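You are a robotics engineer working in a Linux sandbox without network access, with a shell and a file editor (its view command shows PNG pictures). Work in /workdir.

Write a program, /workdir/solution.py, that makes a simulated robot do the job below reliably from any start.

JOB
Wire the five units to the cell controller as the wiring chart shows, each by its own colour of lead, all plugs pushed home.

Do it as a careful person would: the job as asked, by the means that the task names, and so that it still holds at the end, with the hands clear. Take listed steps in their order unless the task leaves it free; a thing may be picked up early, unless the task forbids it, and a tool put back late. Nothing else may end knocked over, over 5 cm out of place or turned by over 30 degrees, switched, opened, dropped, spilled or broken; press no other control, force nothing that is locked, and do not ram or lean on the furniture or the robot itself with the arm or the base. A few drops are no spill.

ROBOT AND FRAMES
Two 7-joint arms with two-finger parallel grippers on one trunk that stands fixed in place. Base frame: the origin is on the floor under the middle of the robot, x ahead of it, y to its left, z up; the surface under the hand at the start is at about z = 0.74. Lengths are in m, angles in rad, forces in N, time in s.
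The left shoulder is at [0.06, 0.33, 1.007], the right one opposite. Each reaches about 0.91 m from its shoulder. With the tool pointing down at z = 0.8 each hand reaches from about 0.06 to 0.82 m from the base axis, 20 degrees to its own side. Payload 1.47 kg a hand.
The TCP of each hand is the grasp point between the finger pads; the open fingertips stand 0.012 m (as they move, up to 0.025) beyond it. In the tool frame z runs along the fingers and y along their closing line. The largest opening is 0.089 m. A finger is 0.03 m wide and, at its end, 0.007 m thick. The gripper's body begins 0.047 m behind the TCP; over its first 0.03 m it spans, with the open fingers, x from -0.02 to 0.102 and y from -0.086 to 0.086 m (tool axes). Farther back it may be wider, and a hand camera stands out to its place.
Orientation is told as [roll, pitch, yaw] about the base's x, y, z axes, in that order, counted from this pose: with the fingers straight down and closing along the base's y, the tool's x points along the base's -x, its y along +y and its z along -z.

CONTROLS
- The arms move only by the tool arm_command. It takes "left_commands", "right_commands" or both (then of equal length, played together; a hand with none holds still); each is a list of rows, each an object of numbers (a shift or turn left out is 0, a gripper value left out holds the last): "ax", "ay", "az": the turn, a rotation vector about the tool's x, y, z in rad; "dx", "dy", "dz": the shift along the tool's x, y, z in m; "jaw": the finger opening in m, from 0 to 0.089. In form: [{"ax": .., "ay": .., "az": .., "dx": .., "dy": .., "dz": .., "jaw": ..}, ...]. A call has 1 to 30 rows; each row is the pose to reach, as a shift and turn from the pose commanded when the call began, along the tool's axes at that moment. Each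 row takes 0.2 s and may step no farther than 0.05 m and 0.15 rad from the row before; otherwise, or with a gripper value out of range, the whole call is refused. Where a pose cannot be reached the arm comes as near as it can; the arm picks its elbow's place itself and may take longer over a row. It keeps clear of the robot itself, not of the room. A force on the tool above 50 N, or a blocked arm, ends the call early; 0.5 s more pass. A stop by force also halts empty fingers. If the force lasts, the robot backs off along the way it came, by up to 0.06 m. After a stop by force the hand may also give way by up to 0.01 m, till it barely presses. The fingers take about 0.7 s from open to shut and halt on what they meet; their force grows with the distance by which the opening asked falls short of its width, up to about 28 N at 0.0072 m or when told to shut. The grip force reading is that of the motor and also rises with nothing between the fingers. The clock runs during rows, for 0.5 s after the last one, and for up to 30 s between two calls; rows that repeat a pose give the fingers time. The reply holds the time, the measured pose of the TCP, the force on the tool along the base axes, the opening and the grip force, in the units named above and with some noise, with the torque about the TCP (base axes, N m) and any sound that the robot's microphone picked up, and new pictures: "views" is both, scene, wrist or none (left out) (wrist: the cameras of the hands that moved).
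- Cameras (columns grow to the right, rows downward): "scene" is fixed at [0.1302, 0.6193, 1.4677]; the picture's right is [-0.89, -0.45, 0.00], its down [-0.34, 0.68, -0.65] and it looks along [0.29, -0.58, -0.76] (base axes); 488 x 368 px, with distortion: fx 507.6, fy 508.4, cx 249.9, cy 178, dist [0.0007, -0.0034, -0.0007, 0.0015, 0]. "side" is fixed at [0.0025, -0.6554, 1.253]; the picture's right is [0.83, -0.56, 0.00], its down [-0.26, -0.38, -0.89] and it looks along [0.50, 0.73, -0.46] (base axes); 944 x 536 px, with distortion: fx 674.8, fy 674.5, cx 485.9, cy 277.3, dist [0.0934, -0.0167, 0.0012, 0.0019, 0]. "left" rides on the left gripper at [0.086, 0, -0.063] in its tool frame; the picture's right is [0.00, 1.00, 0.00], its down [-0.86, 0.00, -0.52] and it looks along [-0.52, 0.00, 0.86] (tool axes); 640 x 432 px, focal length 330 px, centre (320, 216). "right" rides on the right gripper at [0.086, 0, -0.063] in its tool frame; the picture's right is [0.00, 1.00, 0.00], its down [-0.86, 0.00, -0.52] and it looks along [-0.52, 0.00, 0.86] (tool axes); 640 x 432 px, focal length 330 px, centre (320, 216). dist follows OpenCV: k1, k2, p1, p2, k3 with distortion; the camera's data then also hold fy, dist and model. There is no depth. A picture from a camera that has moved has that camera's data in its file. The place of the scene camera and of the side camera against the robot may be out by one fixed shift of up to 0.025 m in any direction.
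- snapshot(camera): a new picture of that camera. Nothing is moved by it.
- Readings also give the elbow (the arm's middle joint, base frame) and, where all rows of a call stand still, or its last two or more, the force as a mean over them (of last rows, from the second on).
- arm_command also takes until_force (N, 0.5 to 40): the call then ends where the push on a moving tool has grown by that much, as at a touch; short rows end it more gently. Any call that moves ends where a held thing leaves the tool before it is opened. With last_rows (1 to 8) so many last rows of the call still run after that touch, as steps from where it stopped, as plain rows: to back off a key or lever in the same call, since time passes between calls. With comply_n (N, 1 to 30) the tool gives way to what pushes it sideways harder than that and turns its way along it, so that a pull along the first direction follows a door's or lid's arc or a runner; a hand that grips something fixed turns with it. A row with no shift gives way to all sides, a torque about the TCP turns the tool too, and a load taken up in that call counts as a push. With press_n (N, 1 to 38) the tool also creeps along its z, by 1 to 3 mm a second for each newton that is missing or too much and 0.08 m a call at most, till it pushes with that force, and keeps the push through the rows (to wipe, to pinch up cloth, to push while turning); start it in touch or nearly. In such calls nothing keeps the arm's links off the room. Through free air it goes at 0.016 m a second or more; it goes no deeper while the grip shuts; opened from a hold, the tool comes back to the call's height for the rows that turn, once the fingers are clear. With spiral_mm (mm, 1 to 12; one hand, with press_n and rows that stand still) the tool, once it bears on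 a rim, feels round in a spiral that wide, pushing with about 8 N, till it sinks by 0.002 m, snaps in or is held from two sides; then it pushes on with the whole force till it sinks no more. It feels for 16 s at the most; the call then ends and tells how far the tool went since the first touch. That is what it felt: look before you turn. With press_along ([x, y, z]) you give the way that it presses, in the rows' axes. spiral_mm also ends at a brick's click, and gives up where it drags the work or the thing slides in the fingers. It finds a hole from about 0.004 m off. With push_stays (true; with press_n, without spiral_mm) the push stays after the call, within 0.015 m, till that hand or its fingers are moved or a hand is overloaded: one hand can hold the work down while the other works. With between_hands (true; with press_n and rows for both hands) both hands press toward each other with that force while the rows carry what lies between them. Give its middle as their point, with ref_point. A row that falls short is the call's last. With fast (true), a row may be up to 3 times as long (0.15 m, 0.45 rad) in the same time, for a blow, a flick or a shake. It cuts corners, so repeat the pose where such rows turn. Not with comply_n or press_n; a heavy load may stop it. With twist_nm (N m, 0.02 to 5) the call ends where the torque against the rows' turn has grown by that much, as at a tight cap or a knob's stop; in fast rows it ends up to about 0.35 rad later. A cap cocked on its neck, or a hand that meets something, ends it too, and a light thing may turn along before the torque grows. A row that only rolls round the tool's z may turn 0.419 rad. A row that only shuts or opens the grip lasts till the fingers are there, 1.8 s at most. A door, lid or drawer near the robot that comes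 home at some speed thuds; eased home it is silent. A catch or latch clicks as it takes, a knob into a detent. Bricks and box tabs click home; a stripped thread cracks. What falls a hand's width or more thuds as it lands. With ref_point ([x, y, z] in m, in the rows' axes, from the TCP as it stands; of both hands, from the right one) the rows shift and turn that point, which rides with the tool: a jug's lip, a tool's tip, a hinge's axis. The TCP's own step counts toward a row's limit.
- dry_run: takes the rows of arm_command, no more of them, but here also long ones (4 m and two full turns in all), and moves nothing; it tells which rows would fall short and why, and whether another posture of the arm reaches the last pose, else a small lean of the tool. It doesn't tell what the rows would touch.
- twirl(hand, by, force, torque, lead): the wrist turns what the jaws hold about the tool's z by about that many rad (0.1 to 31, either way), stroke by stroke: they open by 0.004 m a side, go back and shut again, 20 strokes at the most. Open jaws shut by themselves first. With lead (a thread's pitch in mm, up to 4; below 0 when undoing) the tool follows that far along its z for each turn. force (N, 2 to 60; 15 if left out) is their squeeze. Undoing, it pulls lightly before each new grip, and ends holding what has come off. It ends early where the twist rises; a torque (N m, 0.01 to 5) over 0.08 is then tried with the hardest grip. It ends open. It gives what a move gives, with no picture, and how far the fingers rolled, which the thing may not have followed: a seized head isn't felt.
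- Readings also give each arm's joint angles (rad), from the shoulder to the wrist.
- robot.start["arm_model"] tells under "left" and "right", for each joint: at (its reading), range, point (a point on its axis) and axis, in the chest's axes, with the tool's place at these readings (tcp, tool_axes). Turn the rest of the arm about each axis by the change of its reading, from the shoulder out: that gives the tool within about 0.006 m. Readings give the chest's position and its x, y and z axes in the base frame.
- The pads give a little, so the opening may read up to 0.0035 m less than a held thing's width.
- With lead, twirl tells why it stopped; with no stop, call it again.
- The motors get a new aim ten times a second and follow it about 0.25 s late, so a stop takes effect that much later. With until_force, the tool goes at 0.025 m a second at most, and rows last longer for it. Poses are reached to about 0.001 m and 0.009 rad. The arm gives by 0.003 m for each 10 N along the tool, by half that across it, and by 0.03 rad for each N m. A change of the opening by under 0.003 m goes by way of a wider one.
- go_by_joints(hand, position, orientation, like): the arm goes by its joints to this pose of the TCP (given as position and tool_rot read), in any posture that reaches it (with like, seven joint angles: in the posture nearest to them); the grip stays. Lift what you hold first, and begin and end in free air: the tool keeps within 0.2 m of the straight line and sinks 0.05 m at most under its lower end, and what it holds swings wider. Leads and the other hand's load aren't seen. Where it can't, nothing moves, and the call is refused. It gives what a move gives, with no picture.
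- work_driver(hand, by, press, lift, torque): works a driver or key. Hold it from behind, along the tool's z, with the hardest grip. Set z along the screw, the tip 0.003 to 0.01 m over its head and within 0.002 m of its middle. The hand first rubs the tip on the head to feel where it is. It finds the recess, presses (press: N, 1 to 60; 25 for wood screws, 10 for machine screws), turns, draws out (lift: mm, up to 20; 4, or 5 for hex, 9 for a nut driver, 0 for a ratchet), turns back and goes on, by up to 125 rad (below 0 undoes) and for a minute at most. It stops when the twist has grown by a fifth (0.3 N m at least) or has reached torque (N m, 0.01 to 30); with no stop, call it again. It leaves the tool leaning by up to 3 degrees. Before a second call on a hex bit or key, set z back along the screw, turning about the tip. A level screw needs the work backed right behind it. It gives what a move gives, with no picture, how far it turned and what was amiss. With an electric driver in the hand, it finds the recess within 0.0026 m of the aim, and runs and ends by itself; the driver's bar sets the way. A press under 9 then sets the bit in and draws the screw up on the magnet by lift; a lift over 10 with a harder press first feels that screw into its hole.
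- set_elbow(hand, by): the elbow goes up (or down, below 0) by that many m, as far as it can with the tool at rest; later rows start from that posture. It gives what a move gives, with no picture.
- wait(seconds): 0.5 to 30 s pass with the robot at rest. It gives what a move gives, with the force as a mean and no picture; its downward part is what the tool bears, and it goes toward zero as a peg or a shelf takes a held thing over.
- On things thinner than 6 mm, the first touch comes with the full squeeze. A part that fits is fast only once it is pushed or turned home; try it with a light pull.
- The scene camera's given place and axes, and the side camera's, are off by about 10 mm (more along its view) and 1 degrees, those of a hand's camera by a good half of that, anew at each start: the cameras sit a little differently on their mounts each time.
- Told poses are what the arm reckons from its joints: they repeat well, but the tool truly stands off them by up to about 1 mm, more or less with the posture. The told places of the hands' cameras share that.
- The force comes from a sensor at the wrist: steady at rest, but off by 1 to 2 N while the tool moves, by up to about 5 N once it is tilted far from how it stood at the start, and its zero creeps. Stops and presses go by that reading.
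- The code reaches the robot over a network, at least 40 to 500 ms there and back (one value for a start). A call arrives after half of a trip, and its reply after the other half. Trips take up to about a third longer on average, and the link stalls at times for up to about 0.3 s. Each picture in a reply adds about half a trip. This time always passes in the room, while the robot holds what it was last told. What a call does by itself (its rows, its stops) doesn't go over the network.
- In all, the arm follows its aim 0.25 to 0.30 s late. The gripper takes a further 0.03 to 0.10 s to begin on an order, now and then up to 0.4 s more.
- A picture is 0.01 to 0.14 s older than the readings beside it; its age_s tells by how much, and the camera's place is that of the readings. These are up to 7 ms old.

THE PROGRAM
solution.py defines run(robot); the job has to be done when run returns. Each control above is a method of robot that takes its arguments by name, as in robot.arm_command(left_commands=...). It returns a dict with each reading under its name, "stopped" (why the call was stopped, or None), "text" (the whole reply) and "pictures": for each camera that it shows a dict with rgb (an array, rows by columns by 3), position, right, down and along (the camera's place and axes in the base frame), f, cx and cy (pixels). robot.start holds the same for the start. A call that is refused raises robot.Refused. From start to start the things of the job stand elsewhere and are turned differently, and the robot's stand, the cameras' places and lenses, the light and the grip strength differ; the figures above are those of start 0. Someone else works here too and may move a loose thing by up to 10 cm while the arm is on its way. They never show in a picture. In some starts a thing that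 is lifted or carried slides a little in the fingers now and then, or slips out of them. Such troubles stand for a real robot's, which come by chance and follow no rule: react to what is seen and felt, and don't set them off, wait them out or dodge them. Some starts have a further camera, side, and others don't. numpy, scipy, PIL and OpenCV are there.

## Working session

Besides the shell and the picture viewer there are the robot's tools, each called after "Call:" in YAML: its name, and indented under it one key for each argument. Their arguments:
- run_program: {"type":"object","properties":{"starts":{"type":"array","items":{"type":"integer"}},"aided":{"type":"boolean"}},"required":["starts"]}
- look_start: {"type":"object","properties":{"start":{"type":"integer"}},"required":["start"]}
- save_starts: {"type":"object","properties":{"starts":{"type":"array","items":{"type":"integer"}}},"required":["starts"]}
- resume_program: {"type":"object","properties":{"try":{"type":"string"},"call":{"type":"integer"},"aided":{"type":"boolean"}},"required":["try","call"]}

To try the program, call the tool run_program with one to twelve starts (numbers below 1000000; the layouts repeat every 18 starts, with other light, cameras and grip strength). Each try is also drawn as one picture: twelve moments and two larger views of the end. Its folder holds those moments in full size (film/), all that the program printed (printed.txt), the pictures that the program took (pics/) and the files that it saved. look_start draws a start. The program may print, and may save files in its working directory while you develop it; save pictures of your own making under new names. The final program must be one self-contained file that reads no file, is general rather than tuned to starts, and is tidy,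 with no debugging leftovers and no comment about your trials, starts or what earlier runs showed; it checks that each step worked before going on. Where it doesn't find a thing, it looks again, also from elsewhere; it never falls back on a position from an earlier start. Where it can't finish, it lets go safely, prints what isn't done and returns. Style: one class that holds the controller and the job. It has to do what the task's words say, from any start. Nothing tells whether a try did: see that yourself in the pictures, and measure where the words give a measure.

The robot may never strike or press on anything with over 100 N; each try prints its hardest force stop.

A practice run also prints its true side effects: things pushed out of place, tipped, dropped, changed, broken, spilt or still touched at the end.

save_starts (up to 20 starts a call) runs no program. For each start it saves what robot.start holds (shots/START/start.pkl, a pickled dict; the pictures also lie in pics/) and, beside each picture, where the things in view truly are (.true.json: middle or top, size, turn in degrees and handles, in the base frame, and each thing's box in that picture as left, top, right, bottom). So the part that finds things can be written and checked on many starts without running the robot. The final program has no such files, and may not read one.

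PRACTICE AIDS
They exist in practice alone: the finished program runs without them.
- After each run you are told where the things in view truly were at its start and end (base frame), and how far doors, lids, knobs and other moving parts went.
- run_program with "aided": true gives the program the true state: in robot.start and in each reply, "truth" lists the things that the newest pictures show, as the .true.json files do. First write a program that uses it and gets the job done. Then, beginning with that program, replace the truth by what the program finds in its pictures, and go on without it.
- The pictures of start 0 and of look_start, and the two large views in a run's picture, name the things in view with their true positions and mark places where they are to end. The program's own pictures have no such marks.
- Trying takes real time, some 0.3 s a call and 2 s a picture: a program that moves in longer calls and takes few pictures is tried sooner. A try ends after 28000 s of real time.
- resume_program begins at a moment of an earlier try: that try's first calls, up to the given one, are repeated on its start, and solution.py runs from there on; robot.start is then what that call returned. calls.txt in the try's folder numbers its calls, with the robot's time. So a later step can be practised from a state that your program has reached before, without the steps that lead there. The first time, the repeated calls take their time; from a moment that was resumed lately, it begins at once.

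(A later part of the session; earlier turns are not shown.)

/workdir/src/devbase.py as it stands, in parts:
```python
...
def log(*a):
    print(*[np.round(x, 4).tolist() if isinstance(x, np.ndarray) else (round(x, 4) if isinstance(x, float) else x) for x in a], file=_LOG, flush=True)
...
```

View /workdir/tmp/a.png

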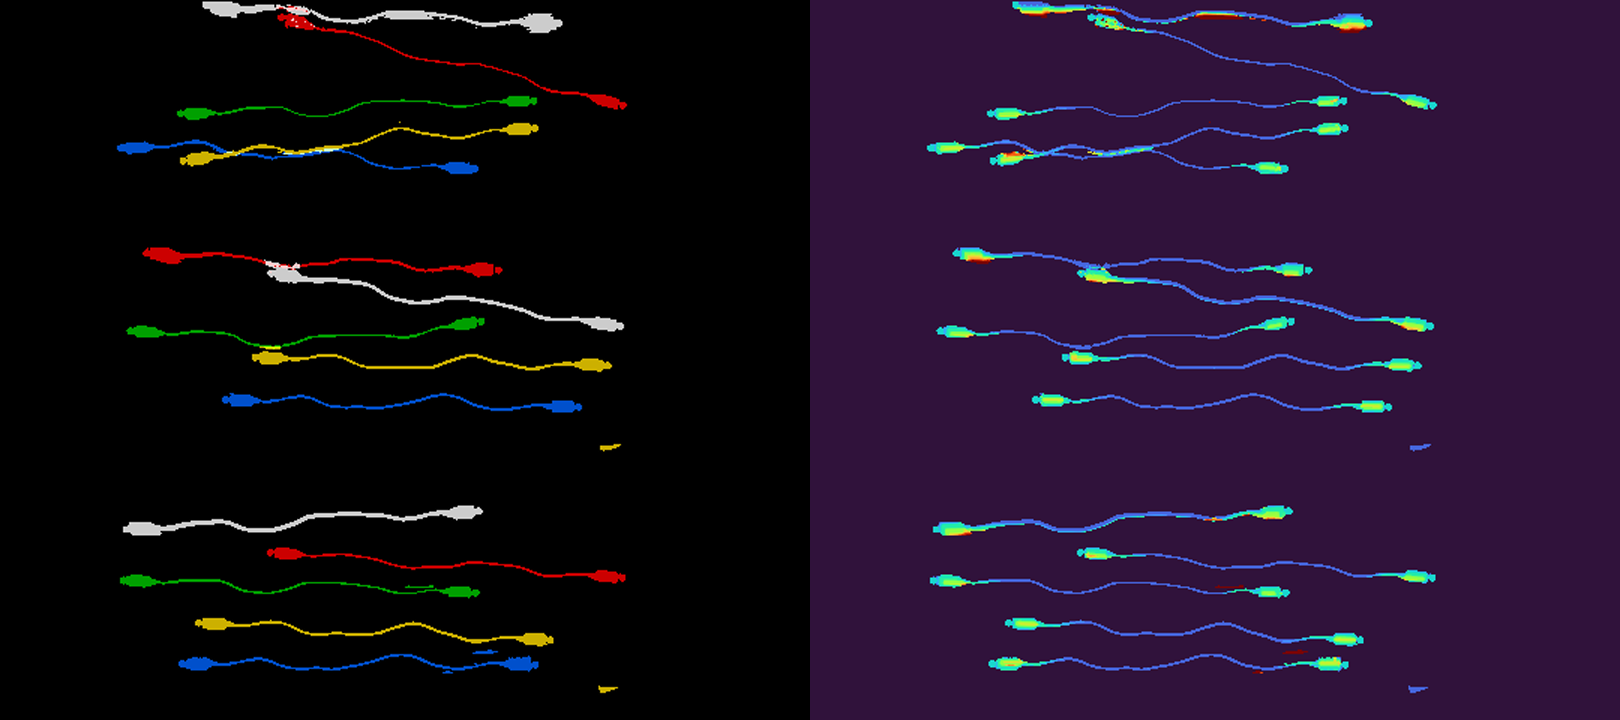

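Call:
run_program:
  starts: [7,10,14,11,12,0]
  aided: true

```text
start 7: the program ran to its end; ended at 834 s after 450 calls; force stops 0; side effects: none; picture: runs/011_start7/film.png
truly, at the start (base frame, m): blue lead middle [0.209, -0.017, 0.743]; blue plug middle [0.209, 0.2, 0.747], turned 0.0 degrees; blue plug middle [0.208, -0.233, 0.747], turned 180.0 degrees; yellow lead middle [0.252, -0.038, 0.743]; yellow plug middle [0.263, 0.177, 0.747], turned -3.0 degrees; yellow plug middle [0.241, -0.252, 0.747], turned 177.0 degrees; green lead middle [0.312, 0.063, 0.743]; green plug middle [0.319, 0.277, 0.747], turned -2.0 degrees; green plug middle [0.305, -0.152, 0.747], turned 178.0 degrees; red lead middle [0.34, -0.134, 0.743]; red plug middle [0.356, 0.08, 0.747], turned -4.0 degrees; red plug middle [0.325, -0.348, 0.747], turned 176.0 degrees; white lead middle [0.4, 0.059, 0.743]; white plug middle [0.389, 0.273, 0.747], turned 3.0 degrees; white plug middle [0.411, -0.156, 0.747], turned -177.0 degrees
truly, at the end (base frame, m): blue lead middle [0.209, -0.017, 0.743]; blue plug middle [0.209, 0.2, 0.747], turned 0.0 degrees; blue plug middle [0.208, -0.233, 0.747], turned 180.0 degrees; yellow lead middle [0.273, 0.215, 0.743]; yellow plug middle [0.286, 0.428, 0.747], turned -3.0 degrees; yellow plug middle [0.264, 0.001, 0.747], turned 177.0 degrees; green lead middle [0.338, -0.113, 0.766]; green plug middle [0.439, -0.004, 0.781], turned -90.0 degrees; green plug middle [0.44, -0.225, 0.781], turned -90.0 degrees; red lead middle [0.331, -0.216, 0.762]; red plug middle [0.439, -0.141, 0.781], turned -91.0 degrees; red plug middle [0.439, -0.3, 0.781], turned -90.0 degrees; white lead middle [0.352, -0.236, 0.763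]; white plug middle [0.439, -0.096, 0.781], turned -90.0 degrees; white plug middle [0.44, -0.375, 0.78], turned -90.0 degrees
filled 0001011111

start 10: the program ran to its end; ended at 888 s after 456 calls; force stops 0; side effects: none; picture: runs/011_start10/film.png
truly, at the start (base frame, m): blue lead middle [0.372, 0.113, 0.743]; blue plug middle [0.392, 0.328, 0.747], turned -5.0 degrees; blue plug middle [0.352, -0.103, 0.747], turned 175.0 degrees; yellow lead middle [0.41, -0.129, 0.743]; yellow plug middle [0.366, 0.082, 0.747], turned 12.0 degrees; yellow plug middle [0.453, -0.339, 0.747], turned -168.0 degrees; green lead middle [0.506, 0.116, 0.744]; green plug middle [0.495, 0.331, 0.747], turned 3.0 degrees; green plug middle [0.514, -0.098, 0.75], turned -179.0 degrees; red lead middle [0.534, 0.01, 0.743]; red plug middle [0.532, 0.225, 0.747], turned 0.0 degrees; red plug middle [0.535, -0.205, 0.747], turned 179.0 degrees; white lead middle [0.499, -0.07, 0.743]; white plug middle [0.478, 0.144, 0.747], turned 5.0 degrees; white plug middle [0.519, -0.284, 0.747], turned -175.0 degrees
truly, at the end (base frame, m): blue lead middle [0.405, -0.107, 0.743]; blue plug middle [0.398, 0.109, 0.747], turned 3.0 degrees; blue plug middle [0.379, -0.32, 0.747], turned 161.0 degrees; yellow lead middle [0.4, -0.003, 0.753]; yellow plug middle [0.387, -0.213, 0.748], turned 178.0 degrees; yellow plug middle [0.427, 0.193, 0.75], turned -49.0 degrees; green lead middle [0.447, -0.085, 0.76]; green plug middle [0.539, 0.046, 0.78], turned -89.0 degrees; green plug middle [0.539, -0.175, 0.78], turned -89.0 degrees; red lead middle [0.358, -0.141, 0.747]; red plug middle [0.345, 0.072, 0.747], turned -1.0 degrees; red plug middle [0.394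, -0.351, 0.75], turned -167.0 degrees; white lead middle [0.454, -0.176, 0.765]; white plug middle [0.539, -0.046, 0.78], turned -90.0 degrees; white plug middle [0.54, -0.325, 0.78], turned -91.0 degrees; wiring chart middle [0.832, 0.012, 0.873], turned -91.0 degrees
filled 0001010101

start 14: the program ran to its end; ended at 28 s after 20 calls; force stops 0; side effects: none; picture: runs/011_start14/film.png
truly, at the start (base frame, m): blue lead middle [0.244, -0.087, 0.745]; blue plug middle [0.262, 0.128, 0.748], turned -5.0 degrees; blue plug middle [0.232, -0.303, 0.747], turned 177.0 degrees; yellow lead middle [0.254, 0.046, 0.743]; yellow plug middle [0.248, 0.26, 0.747], turned 2.0 degrees; yellow plug middle [0.261, -0.168, 0.747], turned -179.0 degrees; green lead middle [0.323, 0.099, 0.743]; green plug middle [0.333, 0.311, 0.747], turned -14.0 degrees; green plug middle [0.333, -0.115, 0.747], turned 178.0 degrees; red lead middle [0.44, -0.115, 0.743]; red plug middle [0.447, 0.1, 0.747], turned -2.0 degrees; red plug middle [0.433, -0.329, 0.747], turned 178.0 degrees; white lead middle [0.385, 0.017, 0.743]; white plug middle [0.359, 0.23, 0.747], turned 3.0 degrees; white plug middle [0.421, -0.195, 0.747], turned -170.0 degrees; wiring chart middle [0.69, 0.092, 0.873], turned -86.0 degrees
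truly, at the end (base frame, m): blue lead middle [0.244, -0.087, 0.745]; blue plug middle [0.232, -0.303, 0.747], turned 177.0 degrees; yellow lead middle [0.254, 0.046, 0.743]; yellow plug middle [0.248, 0.26, 0.747], turned 2.0 degrees; yellow plug middle [0.261, -0.168, 0.747], turned -179.0 degrees; green lead middle [0.323, 0.099, 0.743]; green plug middle [0.333, 0.311, 0.747], turned -14.0 degrees; green plug middle [0.333, -0.115, 0.747], turned 178.0 degrees; red lead middle [0.44, -0.115, 0.743]; red plug middle [0.447, 0.1, 0.747], turned -2.0 degrees; red plug middle [0.433, -0.329, 0.747], turned 178.0 degrees; white lead middle [0.385, 0.017, 0.743]; white plug middle [0.359, 0.23, 0.747], turned 3.0 degrees; white plug middle [0.421, -0.195, 0.747], turned -170.0 degrees; wiring chart middle [0.69, 0.092, 0.873], turned -86.0 degrees
CRASH
filled 0000000

start 11: the program ran to its end; ended at 665 s after 349 calls; force stops 0; side effects: none; picture: runs/011_start11/film.png
truly, at the start (base frame, m): blue lead middle [0.296, 0.164, 0.743]; blue plug middle [0.307, 0.381, 0.747], turned 2.0 degrees; blue plug middle [0.28, -0.052, 0.747], turned 177.0 degrees; yellow lead middle [0.315, 0.083, 0.743]; yellow plug middle [0.292, 0.297, 0.747], turned 7.0 degrees; yellow plug middle [0.331, -0.132, 0.747], turned -176.0 degrees; green lead middle [0.361, 0.085, 0.743]; green plug middle [0.353, 0.3, 0.747], turned 2.0 degrees; green plug middle [0.369, -0.13, 0.747], turned -178.0 degrees; red lead middle [0.421, -0.041, 0.743]; red plug middle [0.474, 0.167, 0.747], turned -14.0 degrees; red plug middle [0.368, -0.249, 0.747], turned 166.0 degrees; white lead middle [0.483, 0.052, 0.743]; white plug middle [0.495, 0.267, 0.747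], turned -3.0 degrees; white plug middle [0.472, -0.162, 0.747], turned 177.0 degrees
truly, at the end (base frame, m): blue lead middle [0.383, 0.233, 0.763]; blue plug middle [0.491, 0.32, 0.781], turned -90.0 degrees; blue plug middle [0.491, 0.142, 0.781], turned -90.0 degrees; yellow lead middle [0.384, 0.146, 0.762]; yellow plug middle [0.489, 0.235, 0.781], turned -90.0 degrees; yellow plug middle [0.489, 0.05, 0.781], turned -90.0 degrees; green lead middle [0.388, -0.013, 0.763]; green plug middle [0.489, 0.096, 0.779], turned -90.0 degrees; green plug middle [0.49, -0.125, 0.781], turned -90.0 degrees; red lead middle [0.383, -0.11, 0.761]; red plug middle [0.489, -0.042, 0.781], turned -90.0 degrees; red plug middle [0.489, -0.2, 0.78], turned -91.0 degrees; white lead middle [0.402, -0.136, 0.762]; white plug middle [0.489, 0.004, 0.78], turned -90.0 degrees; white plug middle [0.49, -0.275, 0.78], turned -90.0 degrees
filled 1111111111

start 12: the program ran to its end; ended at 700 s after 387 calls; force stops 0; side effects: none; picture: runs/011_start12/film.png
truly, at the start (base frame, m): blue lead middle [0.212, 0.087, 0.743]; blue plug middle [0.214, 0.303, 0.747], turned -1.0 degrees; blue plug middle [0.21, -0.13, 0.747], turned 179.0 degrees; yellow lead middle [0.405, 0.081, 0.743]; yellow plug middle [0.371, 0.293, 0.747], turned 13.0 degrees; yellow plug middle [0.44, -0.13, 0.747], turned -169.0 degrees; green lead middle [0.358, -0.003, 0.747]; green plug middle [0.44, 0.194, 0.747], turned -23.0 degrees; green plug middle [0.312, -0.211, 0.747], turned 177.0 degrees; red lead middle [0.351, -0.102, 0.743]; red plug middle [0.365, 0.11, 0.747], turned -9.0 degrees; red plug middle [0.345, -0.316, 0.747], turned 176.0 degrees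; white lead middle [0.391, -0.012, 0.744]; white plug middle [0.409, 0.2, 0.748], turned -17.0 degrees; white plug middle [0.396, -0.226, 0.747], turned 177.0 degrees; wiring chart middle [0.694, 0.028, 0.873], turned -93.0 degrees
truly, at the end (base frame, m): blue lead middle [0.333, 0.183, 0.76]; blue plug middle [0.441, 0.27, 0.78], turned -89.0 degrees; blue plug middle [0.441, 0.092, 0.78], turned -90.0 degrees; yellow lead middle [0.368, -0.061, 0.743]; yellow plug middle [0.38, 0.153, 0.747], turned -4.0 degrees; yellow plug middle [0.387, -0.272, 0.747], turned -161.0 degrees; green lead middle [0.24, -0.382, 0.745]; green plug middle [0.324, -0.19, 0.749], turned -37.0 degrees; green plug middle [0.226, -0.592, 0.747], turned -174.0 degrees; red lead middle [0.289, -0.399, 0.743]; red plug middle [0.298, -0.185, 0.747], turned -3.0 degrees; red plug middle [0.274, -0.613, 0.747], turned 175.0 degrees; white lead middle [0.362, -0.054, 0.745]; white plug middle [0.398, 0.157, 0.747], turned -12.0 degrees; white plug middle [0.366, -0.266, 0.747], turned -166.0 degrees
filled 1010000000

start 0: the program ran to its end; ended at 935 s after 468 calls; force stops 0; side effects: none; picture: runs/011_start0/film.png
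truly, at the start (base frame, m): blue lead middle [0.223, 0.045, 0.743]; blue plug middle [0.217, 0.261, 0.747], turned 1.0 degrees; blue plug middle [0.228, -0.171, 0.747], turned -179.0 degrees; yellow lead middle [0.285, -0.031, 0.743]; yellow plug middle [0.286, 0.184, 0.747], turned 0.0 degrees; yellow plug middle [0.284, -0.245, 0.747], turned -180.0 degrees; green lead middle [0.326, 0.099, 0.743]; green plug middle [0.343, 0.313, 0.747], turned -6.0 degrees; green plug middle [0.335, -0.115, 0.747], turned -170.0 degrees; red lead middle [0.367, -0.017, 0.743]; red plug middle [0.356, 0.197, 0.747], turned 3.0 degrees; red plug middle [0.377, -0.232, 0.747], turned -177.0 degrees; white lead middle [0.399, 0.079, 0.743]; white plug middle [0.379, 0.293, 0.747], turned 5.0 degrees; white plug middle [0.419, -0.134, 0.747], turned -175.0 degrees; wiring chart middle [0.715, -0.02, 0.873], turned -91.0 degrees
truly, at the end (base frame, m): blue lead middle [0.336, 0.215, 0.768]; blue plug middle [0.438, 0.318, 0.78], turned -84.0 degrees; blue plug middle [0.441, 0.143, 0.78], turned -92.0 degrees; yellow lead middle [0.348, 0.176, 0.758]; yellow plug middle [0.439, 0.236, 0.78], turned -91.0 degrees; yellow plug middle [0.439, 0.051, 0.78], turned -93.0 degrees; green lead middle [0.332, 0.082, 0.754]; green plug middle [0.438, 0.099, 0.78], turned -97.0 degrees; green plug middle [0.36, -0.073, 0.748], turned -106.0 degrees; red lead middle [0.364, 0.421, 0.756]; red plug middle [0.367, 0.211, 0.755], turned -168.0 degrees; red plug middle [0.376, 0.633, 0.748], turned -6.0 degrees; white lead middle [0.32, 0.143, 0.749]; white plug middle [0.178, 0.303, 0.747], turned 0.0 degrees; white plug middle [0.44, -0.034, 0.747], turned -149.0 degrees
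filled 1111100100
```

```bash
cd /workdir; cat > sm.sh <<'EOF'
#!/bin/bash
# one-line summaries of the steps of runs
for d in "$@"; do echo -n "$(basename $d): "; grep -v '^   #' $d/log.txt | awk '/^==/{printf "\n  %s %s %s", $2,$3,$4; for(i=5;i<=NF;i++) if($i=="roll") printf " %s%s", substr($(i-1),1,1),$(i+1)} /TAKE.*False/{printf " TAKEFAIL-%s(%s)",$2,$4} /SECOND.*None/{printf " GONE-%s",$2} /INSERT/{printf " %s",($3=="True"?"ok":"INSFAIL-"$2)} /Traceback/{printf " CRASH"} /LAY/{printf " lay"}' | tr -d '\n'; echo; done
EOF
chmod +x sm.sh; ./sm.sh runs/010_*
```

```text
010_*: grep: runs/010_*/log.txt: No such file or directory
```

```bash
cd /workdir; ./sm.sh runs/011_*; grep -h 'SOCKETS' runs/011_*/log.txt; tail -8 runs/011_start14/log.txt | cut -c1-200
```

```text
011_start0:   t44 shift white l0 lay  t110 shift white l0 lay  t158 shift white l0 lay  t206 wire yellow l0 r0 ok ok  t308 shift red l0 TAKEFAIL-left(0.0224)  t343 shift red l0 TAKEFAIL-left(0.0216)  t377 shift red r0 lay  t434 shift red r0 lay  t488 shift red r0 lay  t573 wire blue l5 r0 ok ok  t676 shift green r0 lay  t726 wire green l0 r0 ok ok  t813 shift red l0 lay  t891 shift red l0 lay
011_start10:   t40 shift red l-24 lay  t105 shift red l0 lay  t156 shift red r0 lay  t223 shift green l0 lay  t281 shift green r0 lay  t326 shift green r0 lay  t370 wire green l0 r0 ok ok  t463 shift white l0 lay  t517 wire white l0 r0 ok ok  t616 shift yellow r0 lay  t666 shift yellow r0 lay  t723 shift yellow r0 lay  t766 shift yellow r0 lay  t814 shift yellow r0 lay
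011_start11:   t41 shift white r22 lay  t105 shift white r0 lay  t162 wire white l0 r0 ok ok  t248 wire red l0 r0 ok ok  t334 shift green l0 lay  t394 wire green l0 r0 ok ok  t492 wire yellow l0 r0 ok ok  t576 wire blue l0 r0 ok ok
011_start12:   t44 shift green r0 lay  t110 shift green r0 lay  t157 shift blue r0 lay  t213 wire blue l0 r0 ok ok  t314 shift yellow r0 TAKEFAIL-right(0.0216)  t350 shift yellow r0 TAKEFAIL-right(0.0224)  t384 shift yellow l0 TAKEFAIL-left(0.0216)  t420 shift yellow r0 TAKEFAIL-right(0.0216)  t455 shift white l-9 TAKEFAIL-left(0.0224)  t491 shift white l-9 TAKEFAIL-left(0.0224)  t525 shift white r0 TAKEFAIL-right(0.0224)  t560 shift red r0 lay  t620 shift red r0 lay  t665 shift red r0 lay
011_start14:  CRASH
011_start7:   t44 shift white l0 lay  t103 wire white l0 r0 ok ok  t202 shift red l0 lay  t260 wire red l0 r0 ok ok  t370 shift green l0 lay  t420 wire green l0 r0 ok ok  t512 wire yellow l0 r0 TAKEFAIL-right(0.0218)  t543 shift yellow l0 lay  t600 wire yellow l0 r0  t615 shift yellow l0 lay  t661 shift yellow l0 lay  t706 shift yellow l0 lay  t755 shift yellow l0 lay  t800 shift yellow l0 lay
  SOCKETS 10 0.4546 0.0227
  SOCKETS 10 0.5547 -0.0271
  SOCKETS 10 0.5051 0.0221
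  SOCKETS 10 0.455 -0.0273
  SOCKETS 7 0.4563 0.0859
  SOCKETS 10 0.4553 -0.0775
  File "solution.py", line 900, in run
    self.read_chart(self.survey())
    ~~~~~~~~~~~~~~~^^^^^^^^^^^^^^^
  File "solution.py", line 968, in read_chart
    s.leads=[Record(colour=c,sockets=dict(zip(HANDS,[s.sockets[k] for k in ks])),flat=c=='blue',loose=[],setbacks=0) for c,ks in MAP.items()]
                                                     ~~~~~~~~~^^^
IndexError: list index out of range
```

```bash
cd /workdir && ls && wc -l src/* && cat src/0_head.py src/1_vision.py
```

```text
__pycache__
build.sh
dev
lg.sh
montage.py
pics
runs
shots
sm.sh
solution.py
src
start0
tmp
tr.py
  159 src/0_head.py
  127 src/1_vision.py
  146 src/2_motion.py
   50 src/3_survey.py
  150 src/5_table.py
  200 src/6_hands.py
   80 src/7_job.py
   43 src/devbase.py
   20 src/exp1.py
   88 src/exp2.py
   45 src/exp3.py
 1108 total
"""Wire five units to the cell controller as the wiring chart shows."""
import functools
import itertools
from types import SimpleNamespace as Record

import cv2
import numpy as np
from scipy import ndimage
from scipy.optimize import least_squares, linear_sum_assignment
from scipy.spatial.transform import Rotation

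# A hand's pose is [x, y, z, roll, pitch, yaw] of the point between its fingertips.
HANDS = {"left": 1, "right": -1}
TIP = 0.0245                    # fingertips beyond the TCP, with the jaws nearly shut
WRIST = 0.2715                  # wrist behind the fingertips
SHOULDER = np.array([0.06, 0.33, 1.007])
REACH = (0.19, 0.715)           # wrist from shoulder
POSTURE = {"left": [0.66, -0.32, -0.28, 2.23, 0.01, 1.45, -2.74],
           "right": [0.98, -0.37, -0.55, 2.23, -0.08, 1.46, -2.65]}
OPEN, AROUND, SHUT = 0.089, 0.022, 0.0

TABLE = 0.74
SOCKET_Z = TABLE + 0.04
CARRY_Z = TABLE + 0.085
CLEAR_Z = TABLE + 0.14
LEAD_SPAN = 0.43                # from plug to plug, stretched out
PLUG_HALF = np.array([0.015, 0.0075, 0.0075])
PIN = 0.0095
UP = np.array([0.0, 0.0, 1.0])

# Each colour of lead as chroma() gives it against the table.
TONES = {"red": (0.56, 0.32), "yellow": (0.06, 0.60), "green": (-0.50, 0.03), "blue": (-0.27, -0.54),
         "white": (-0.062, -0.112)}
CELL = 0.002                    # the map of the table
LEVELS = (0.003, 0.009, 0.015, 0.021, 0.027, 0.033, 0.039)
LOOKOUTS = [(-0.07, 0.14, 0.95, 0, 0.45, 0.1), (-0.14, 0.32, 0.97, 0, 0.25, 0.25), (-0.23, 0.16, 0.93, 0, -0.1, 0)]

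# The gripper's half width, at heights over its fingertips, with the jaws around a plug.
GRIPPER = np.array([(0.0195, 0.0), (0.026, 0.02), (0.0375, 0.055), (0.058, 0.064), (0.063, 0.068), (0.063, 0.11)])


def turn(roll, pitch, yaw):
    return Rotation.from_euler("xyz", [roll, pitch, yaw]).as_matrix()


def tool_axes(pose):
    return turn(*pose[3:]) * [-1, 1, -1]


def other(hand):
    return "left" if hand == "right" else "right"


def outward(hand, heading):
    """A heading as the yaw that this hand comes to by turning outward."""
    return HANDS[hand] * ((HANDS[hand] * heading + 1.2) % (2 * np.pi) - 1.2)


def backed(pose, distance):
    """A pose drawn back along the fingers."""
    return shifted(pose, *(-distance * tool_axes(pose)[:, 2]))


def shifted(pose, x=0.0, y=0.0, z=0.0):
    return pose + [x, y, z, 0, 0, 0]


@functools.lru_cache(None)
def gripper_skin():
    """Points on the gripper and its camera, in tool axes from between the fingertips."""
    heights = np.arange(0, 0.11, 0.004)
    widths = np.interp(heights, GRIPPER[:, 1], GRIPPER[:, 0])
    sides = [(x * (0.015 if h < 0.055 else 0.02), y * w, -h)
             for w, h in zip(widths, heights) for x in (-1, 0, 1) for y in (-1, 1)]
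    camera = [(x, y, -0.0715) for x in (0.06, 0.08, 0.102) for y in (-0.03, 0, 0.03)]
    return np.array(sides + camera)


def project(view, points):
    """Pixel coordinates of points given in the base frame."""
    seen = (points - view.at) @ view.axes
    return view.f * seen[..., :2] / np.maximum(seen[..., 2:], 1e-3) + view.centre


def cast(view, pixels, axis, value):
    """Where the rays through pixels meet the plane on which that coordinate has that value."""
    flat = (np.asarray(pixels, float) - view.centre) / view.f
    rays = np.concatenate([flat, np.ones_like(flat[..., :1])], -1) @ view.axes.T
    return view.at + rays * ((value - view.at[axis]) / rays[..., axis, None])


def sample(image, pixels):
    pixels = pixels.astype(np.float32)
    return cv2.remap(image, pixels[..., 0], pixels[..., 1], cv2.INTER_LINEAR,
                     borderMode=cv2.BORDER_REPLICATE)


def in_frame(view, pixels):
    height, width = view.rgb.shape[:2]
    return ((pixels >= 0) & (pixels <= [width - 1, height - 1])).all(-1)


def face_grid(half_width, half_height, step):
    """Offsets that cover a patch of a box's front, as the robot reads it."""
    across, down = round(half_width / step), round(half_height / step)
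    z, y = np.mgrid[down:-down - 1:-1, across:-across - 1:-1] * step
    return np.dstack([0 * y, y, z])


@functools.lru_cache(None)
def socket_stencil(flat, blur_across, blur_down):
    """A socket's hole and printed outline at 0.5 mm a pixel; the blurs are in 0.1 mm."""
    down, across = np.abs(np.mgrid[-118:119, -128:129]) * 0.1
    hole = (across < 6.7) & (down < 4.7) if flat else np.hypot(across, down) < 3.25
    outline = np.abs(np.maximum(across - 10.3, down - 9.1)) < 0.3
    drawn = 1 - np.maximum(hole, 0.8 * outline).astype(np.float32)
    return cv2.GaussianBlur(drawn, (0, 0), blur_across, sigmaY=blur_down)[3::5, 3::5].copy()


def match_socket(view, near, slack=0.004):
    """The best match of a socket on the upright plane through a point, or None."""
    step = 0.0005
    pixels = project(view, near + face_grid(0.0125 + slack, 0.0115 + slack, step))
    if not in_frame(view, pixels[[0, 0, -1, -1], [0, -1, 0, -1]]).all():
        return None
    patch = sample(view.grey, pixels)
    middle = np.array(patch.shape) // 2
    spans = [np.linalg.norm(pixels[tuple(middle + d)] - pixels[tuple(middle)]) for d in ([0, 1], [1, 0])]
    blurs = [int(np.clip(round(3.5 / span), 1, 30)) for span in spans]
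    best = None
    for flat in (False, True):
        scores = cv2.matchTemplate(patch, socket_stencil(flat, *blurs), cv2.TM_CCOEFF_NORMED)
        _, score, _, (i, j) = cv2.minMaxLoc(scores)
        if 0 < min(i, j) and max(i, j) < len(scores) - 1 and (best is None or score > best.score):
            offset = [k - len(scores) // 2 + (a - c) / (2 * (a - 2 * b + c) - 1e-9)
                      for k, (a, b, c) in ((i, scores[j, i - 1:i + 2]), (j, scores[j - 1:j + 2, i]))]
            best = Record(score=score, flat=flat, at=near - step * np.r_[0, offset])
    return best if best and best.score > 0.78 else None


def find_sockets(view):
    """All sockets that a view shows, placed at the height of the row."""
    bright = np.log(view.grey + 8)
    found = []
    for size in (1.3, 2.6, 5.0):
        spot = cv2.GaussianBlur(bright, (0, 0), 2 * size) - cv2.GaussianBlur(bright, (0, 0), size)
        peaks = np.argwhere((spot == cv2.dilate(spot, np.ones((7, 7)))) & (spot > 0.06))
        for point in cast(view, peaks[:, ::-1], 2, SOCKET_Z):
            if view.at[0] + 0.05 < point[0] < 0.8 and abs(point[1]) < 0.8:
                found.append(match_socket(view, point))
    kept = []
    for socket in sorted(filter(None, found), key=lambda s: -s.score):
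        socket.view, socket.pixel = view, project(view, socket.at)
        socket.at = cast(view, socket.pixel, 2, SOCKET_Z)
        if all(np.linalg.norm(socket.at - known.at) > 0.015 for known in kept):
            kept.append(socket)
    return kept


def chroma(rgb, reference):
    """The hue and depth of colours against a reference, as points in a plane, and their brightness."""
    shares = rgb / reference
    brightness = shares.mean(-1)
    plane = np.array([[0.707, 0.408], [-0.707, 0.408], [0, -0.816]], np.float32)
    return shares @ plane / (brightness[..., None] + 0.05), brightness


def grown(mask, radius):
    disc = cv2.getStructuringElement(cv2.MORPH_ELLIPSE, (2 * radius + 1,) * 2)
    return cv2.dilate(mask.astype(np.uint8), disc) > 0


def ring(x, radius):
    angles = np.arange(8) * np.pi / 4
    return np.c_[np.full(8, x), radius * np.cos(angles), radius * np.sin(angles)]


@functools.lru_cache(None)
def plug_solids(flat):
    """Corner points of a plug's body and sleeve, and of the room that its pin and cable take up."""
    corners = np.array([(x, y, z) for x in (-1, 1) for y in (-1, 1) for z in (-1, 1)])
    body = np.vstack([corners * (PLUG_HALF - 0.0012 * (1 - axis)) for axis in np.eye(3)])
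    sleeve = np.vstack([ring(-0.015, 0.0045), ring(-0.0255, 0.003)])
    pin = corners * ([0.0075, 0.007, 0.005] if flat else [0.006, 0.004, 0.004]) + [0.0215, 0, 0]
    cable = np.vstack([ring(-0.024, 0.0045), ring(-0.045, 0.016)])
    return body, sleeve, pin, cable


def outside(view, solid, pixels):
    """How many pixels these pixels lie outside the outline of a convex solid."""
    outline = project(view, solid)
    outline = outline[cv2.convexHull(outline.astype(np.float32), returnPoints=False)[:, 0]]
    edges = np.roll(outline, -1, 0) - outline
    normals = edges[:, ::-1] * [1, -1] / (np.linalg.norm(edges, axis=1, keepdims=True) + 1e-9)
    return (pixels @ normals.T - (outline * normals).sum(1)).max(1)


def placed_solids(flat, pose):
    """A plug's solids at [x, y, z, roll, pitch, heading]."""
    axes = turn(*pose[3:])
    return [pose[:3] + solid @ axes.T for solid in plug_solids(flat)]


def plug_patch(view, colour, flat, pose):
    """The pixels of a view that tell about a plug near that pose, and how much of its colour they hold."""
    body, sleeve, pin, cable = placed_solids(flat, pose)
    distance = (pose[:3] - view.at) @ view.axes[:, 2]
    if distance < 0.06 or not in_frame(view, project(view, pose[:3])):
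        return None
    margin = 0.004 * view.f / distance + 1
    outline = project(view, np.vstack([body, sleeve]))
    low, high = (outline.min(0) - margin).astype(int), (outline.max(0) + margin).astype(int) + 1
    pixels = np.mgrid[low[0]:high[0], low[1]:high[1]].reshape(2, -1).T
    pixels = pixels[in_frame(view, pixels)]
    from_body = outside(view, body, pixels)
    near = np.minimum(from_body, outside(view, sleeve, pixels)) < margin
    unsure = outside(view, cable, pixels) < 0
    if colour == "white":
        unsure |= outside(view, pin, pixels) < 1
    known = view.known[colour][pixels[:, 1], pixels[:, 0]]
    if known[from_body < 0].mean() < 0.3:
        return None
    pixels = pixels[near & known & ~(unsure & (from_body > -1))]
    return Record(view=view, pixels=pixels, cover=view.cover[colour][pixels[:, 1], pixels[:, 0]],
                  shown=known[from_body < 0].mean())


def fit_plug(views, colour, flat, guess, spread):
    """Fit a plug's outline to views. The spread tells how far each number of its pose may be off."""
    spread = np.array(spread, float)
    free = spread > 0
    steps = np.zeros(free.sum())

    def pose_at(steps):
        pose = np.array(guess, float)
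        pose[free] += steps * spread[free]
        return pose

    def drawn(patch, solids):
        distance = np.minimum(*[outside(patch.view, solid, patch.pixels) for solid in solids[:2]])
        return np.clip(0.5 - distance / 2.5, 0, 1)

    def misfit(steps):
        solids = placed_solids(flat, pose_at(steps))
        return np.concatenate([drawn(patch, solids) - patch.cover for patch in patches] + [steps])

    for _ in range(3):
        patches = list(filter(None, [plug_patch(view, colour, flat, pose_at(steps)) for view in views]))
        if not patches:
            return None
        for _ in range(4):
            errors = misfit(steps)
            slopes = np.array([(misfit(steps + nudge) - errors) / 0.02 for nudge in 0.02 * np.eye(len(steps))])
            steps = steps - np.linalg.solve(slopes @ slopes.T, slopes @ errors)
    pose = pose_at(steps)
    pairs = np.hstack([[drawn(patch, placed_solids(flat, pose)), patch.cover] for patch in patches])
    return Record(colour=colour, flat=flat, at=pose[:3], pitch=pose[4], heading=pose[5], pose=pose,
                  match=pairs.min(0).sum() / (pairs.max(0).sum() + 1e-9), views=len(patches),
                  shown=max(patch.shown for patch in patches))


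def tail_shown(views, plug):
    """How clearly the views show a cable leaving the back of a plug."""
    angles = np.linspace(-0.6, 0.6, 25)
    arcs = [[(-0.02 - r * np.cos(a), r * np.sin(a), -0.002) for a in angles] for r in (0.012, 0.018, 0.024)]
    points = plug.at + np.array(arcs) @ turn(*plug.pose[3:]).T
    marks = []
    for view in views:
        pixels = project(view, points)
        if in_frame(view, pixels).all():
            marks.append(sample(view.cover[plug.colour], pixels).max(1).mean())
    return np.mean(marks) if marks else 0.0


@functools.lru_cache(None)
def plug_filters():
    """Filters that take the mean over a plug's body on the map of the table, with their headings."""
    x, y = np.mgrid[-10:11, -10:11] * CELL
    filters = []
    for heading in np.arange(12) * np.pi / 12:
        along, across = x * np.cos(heading) + y * np.sin(heading), y * np.cos(heading) - x * np.sin(heading)
        inside = np.clip((0.0148 - np.abs(along)) / CELL, 0, 1) * np.clip((0.0073 - np.abs(across)) / CELL, 0, 1)
        filters.append((heading, (inside / inside.sum()).astype(np.float32)))
    return filters
```

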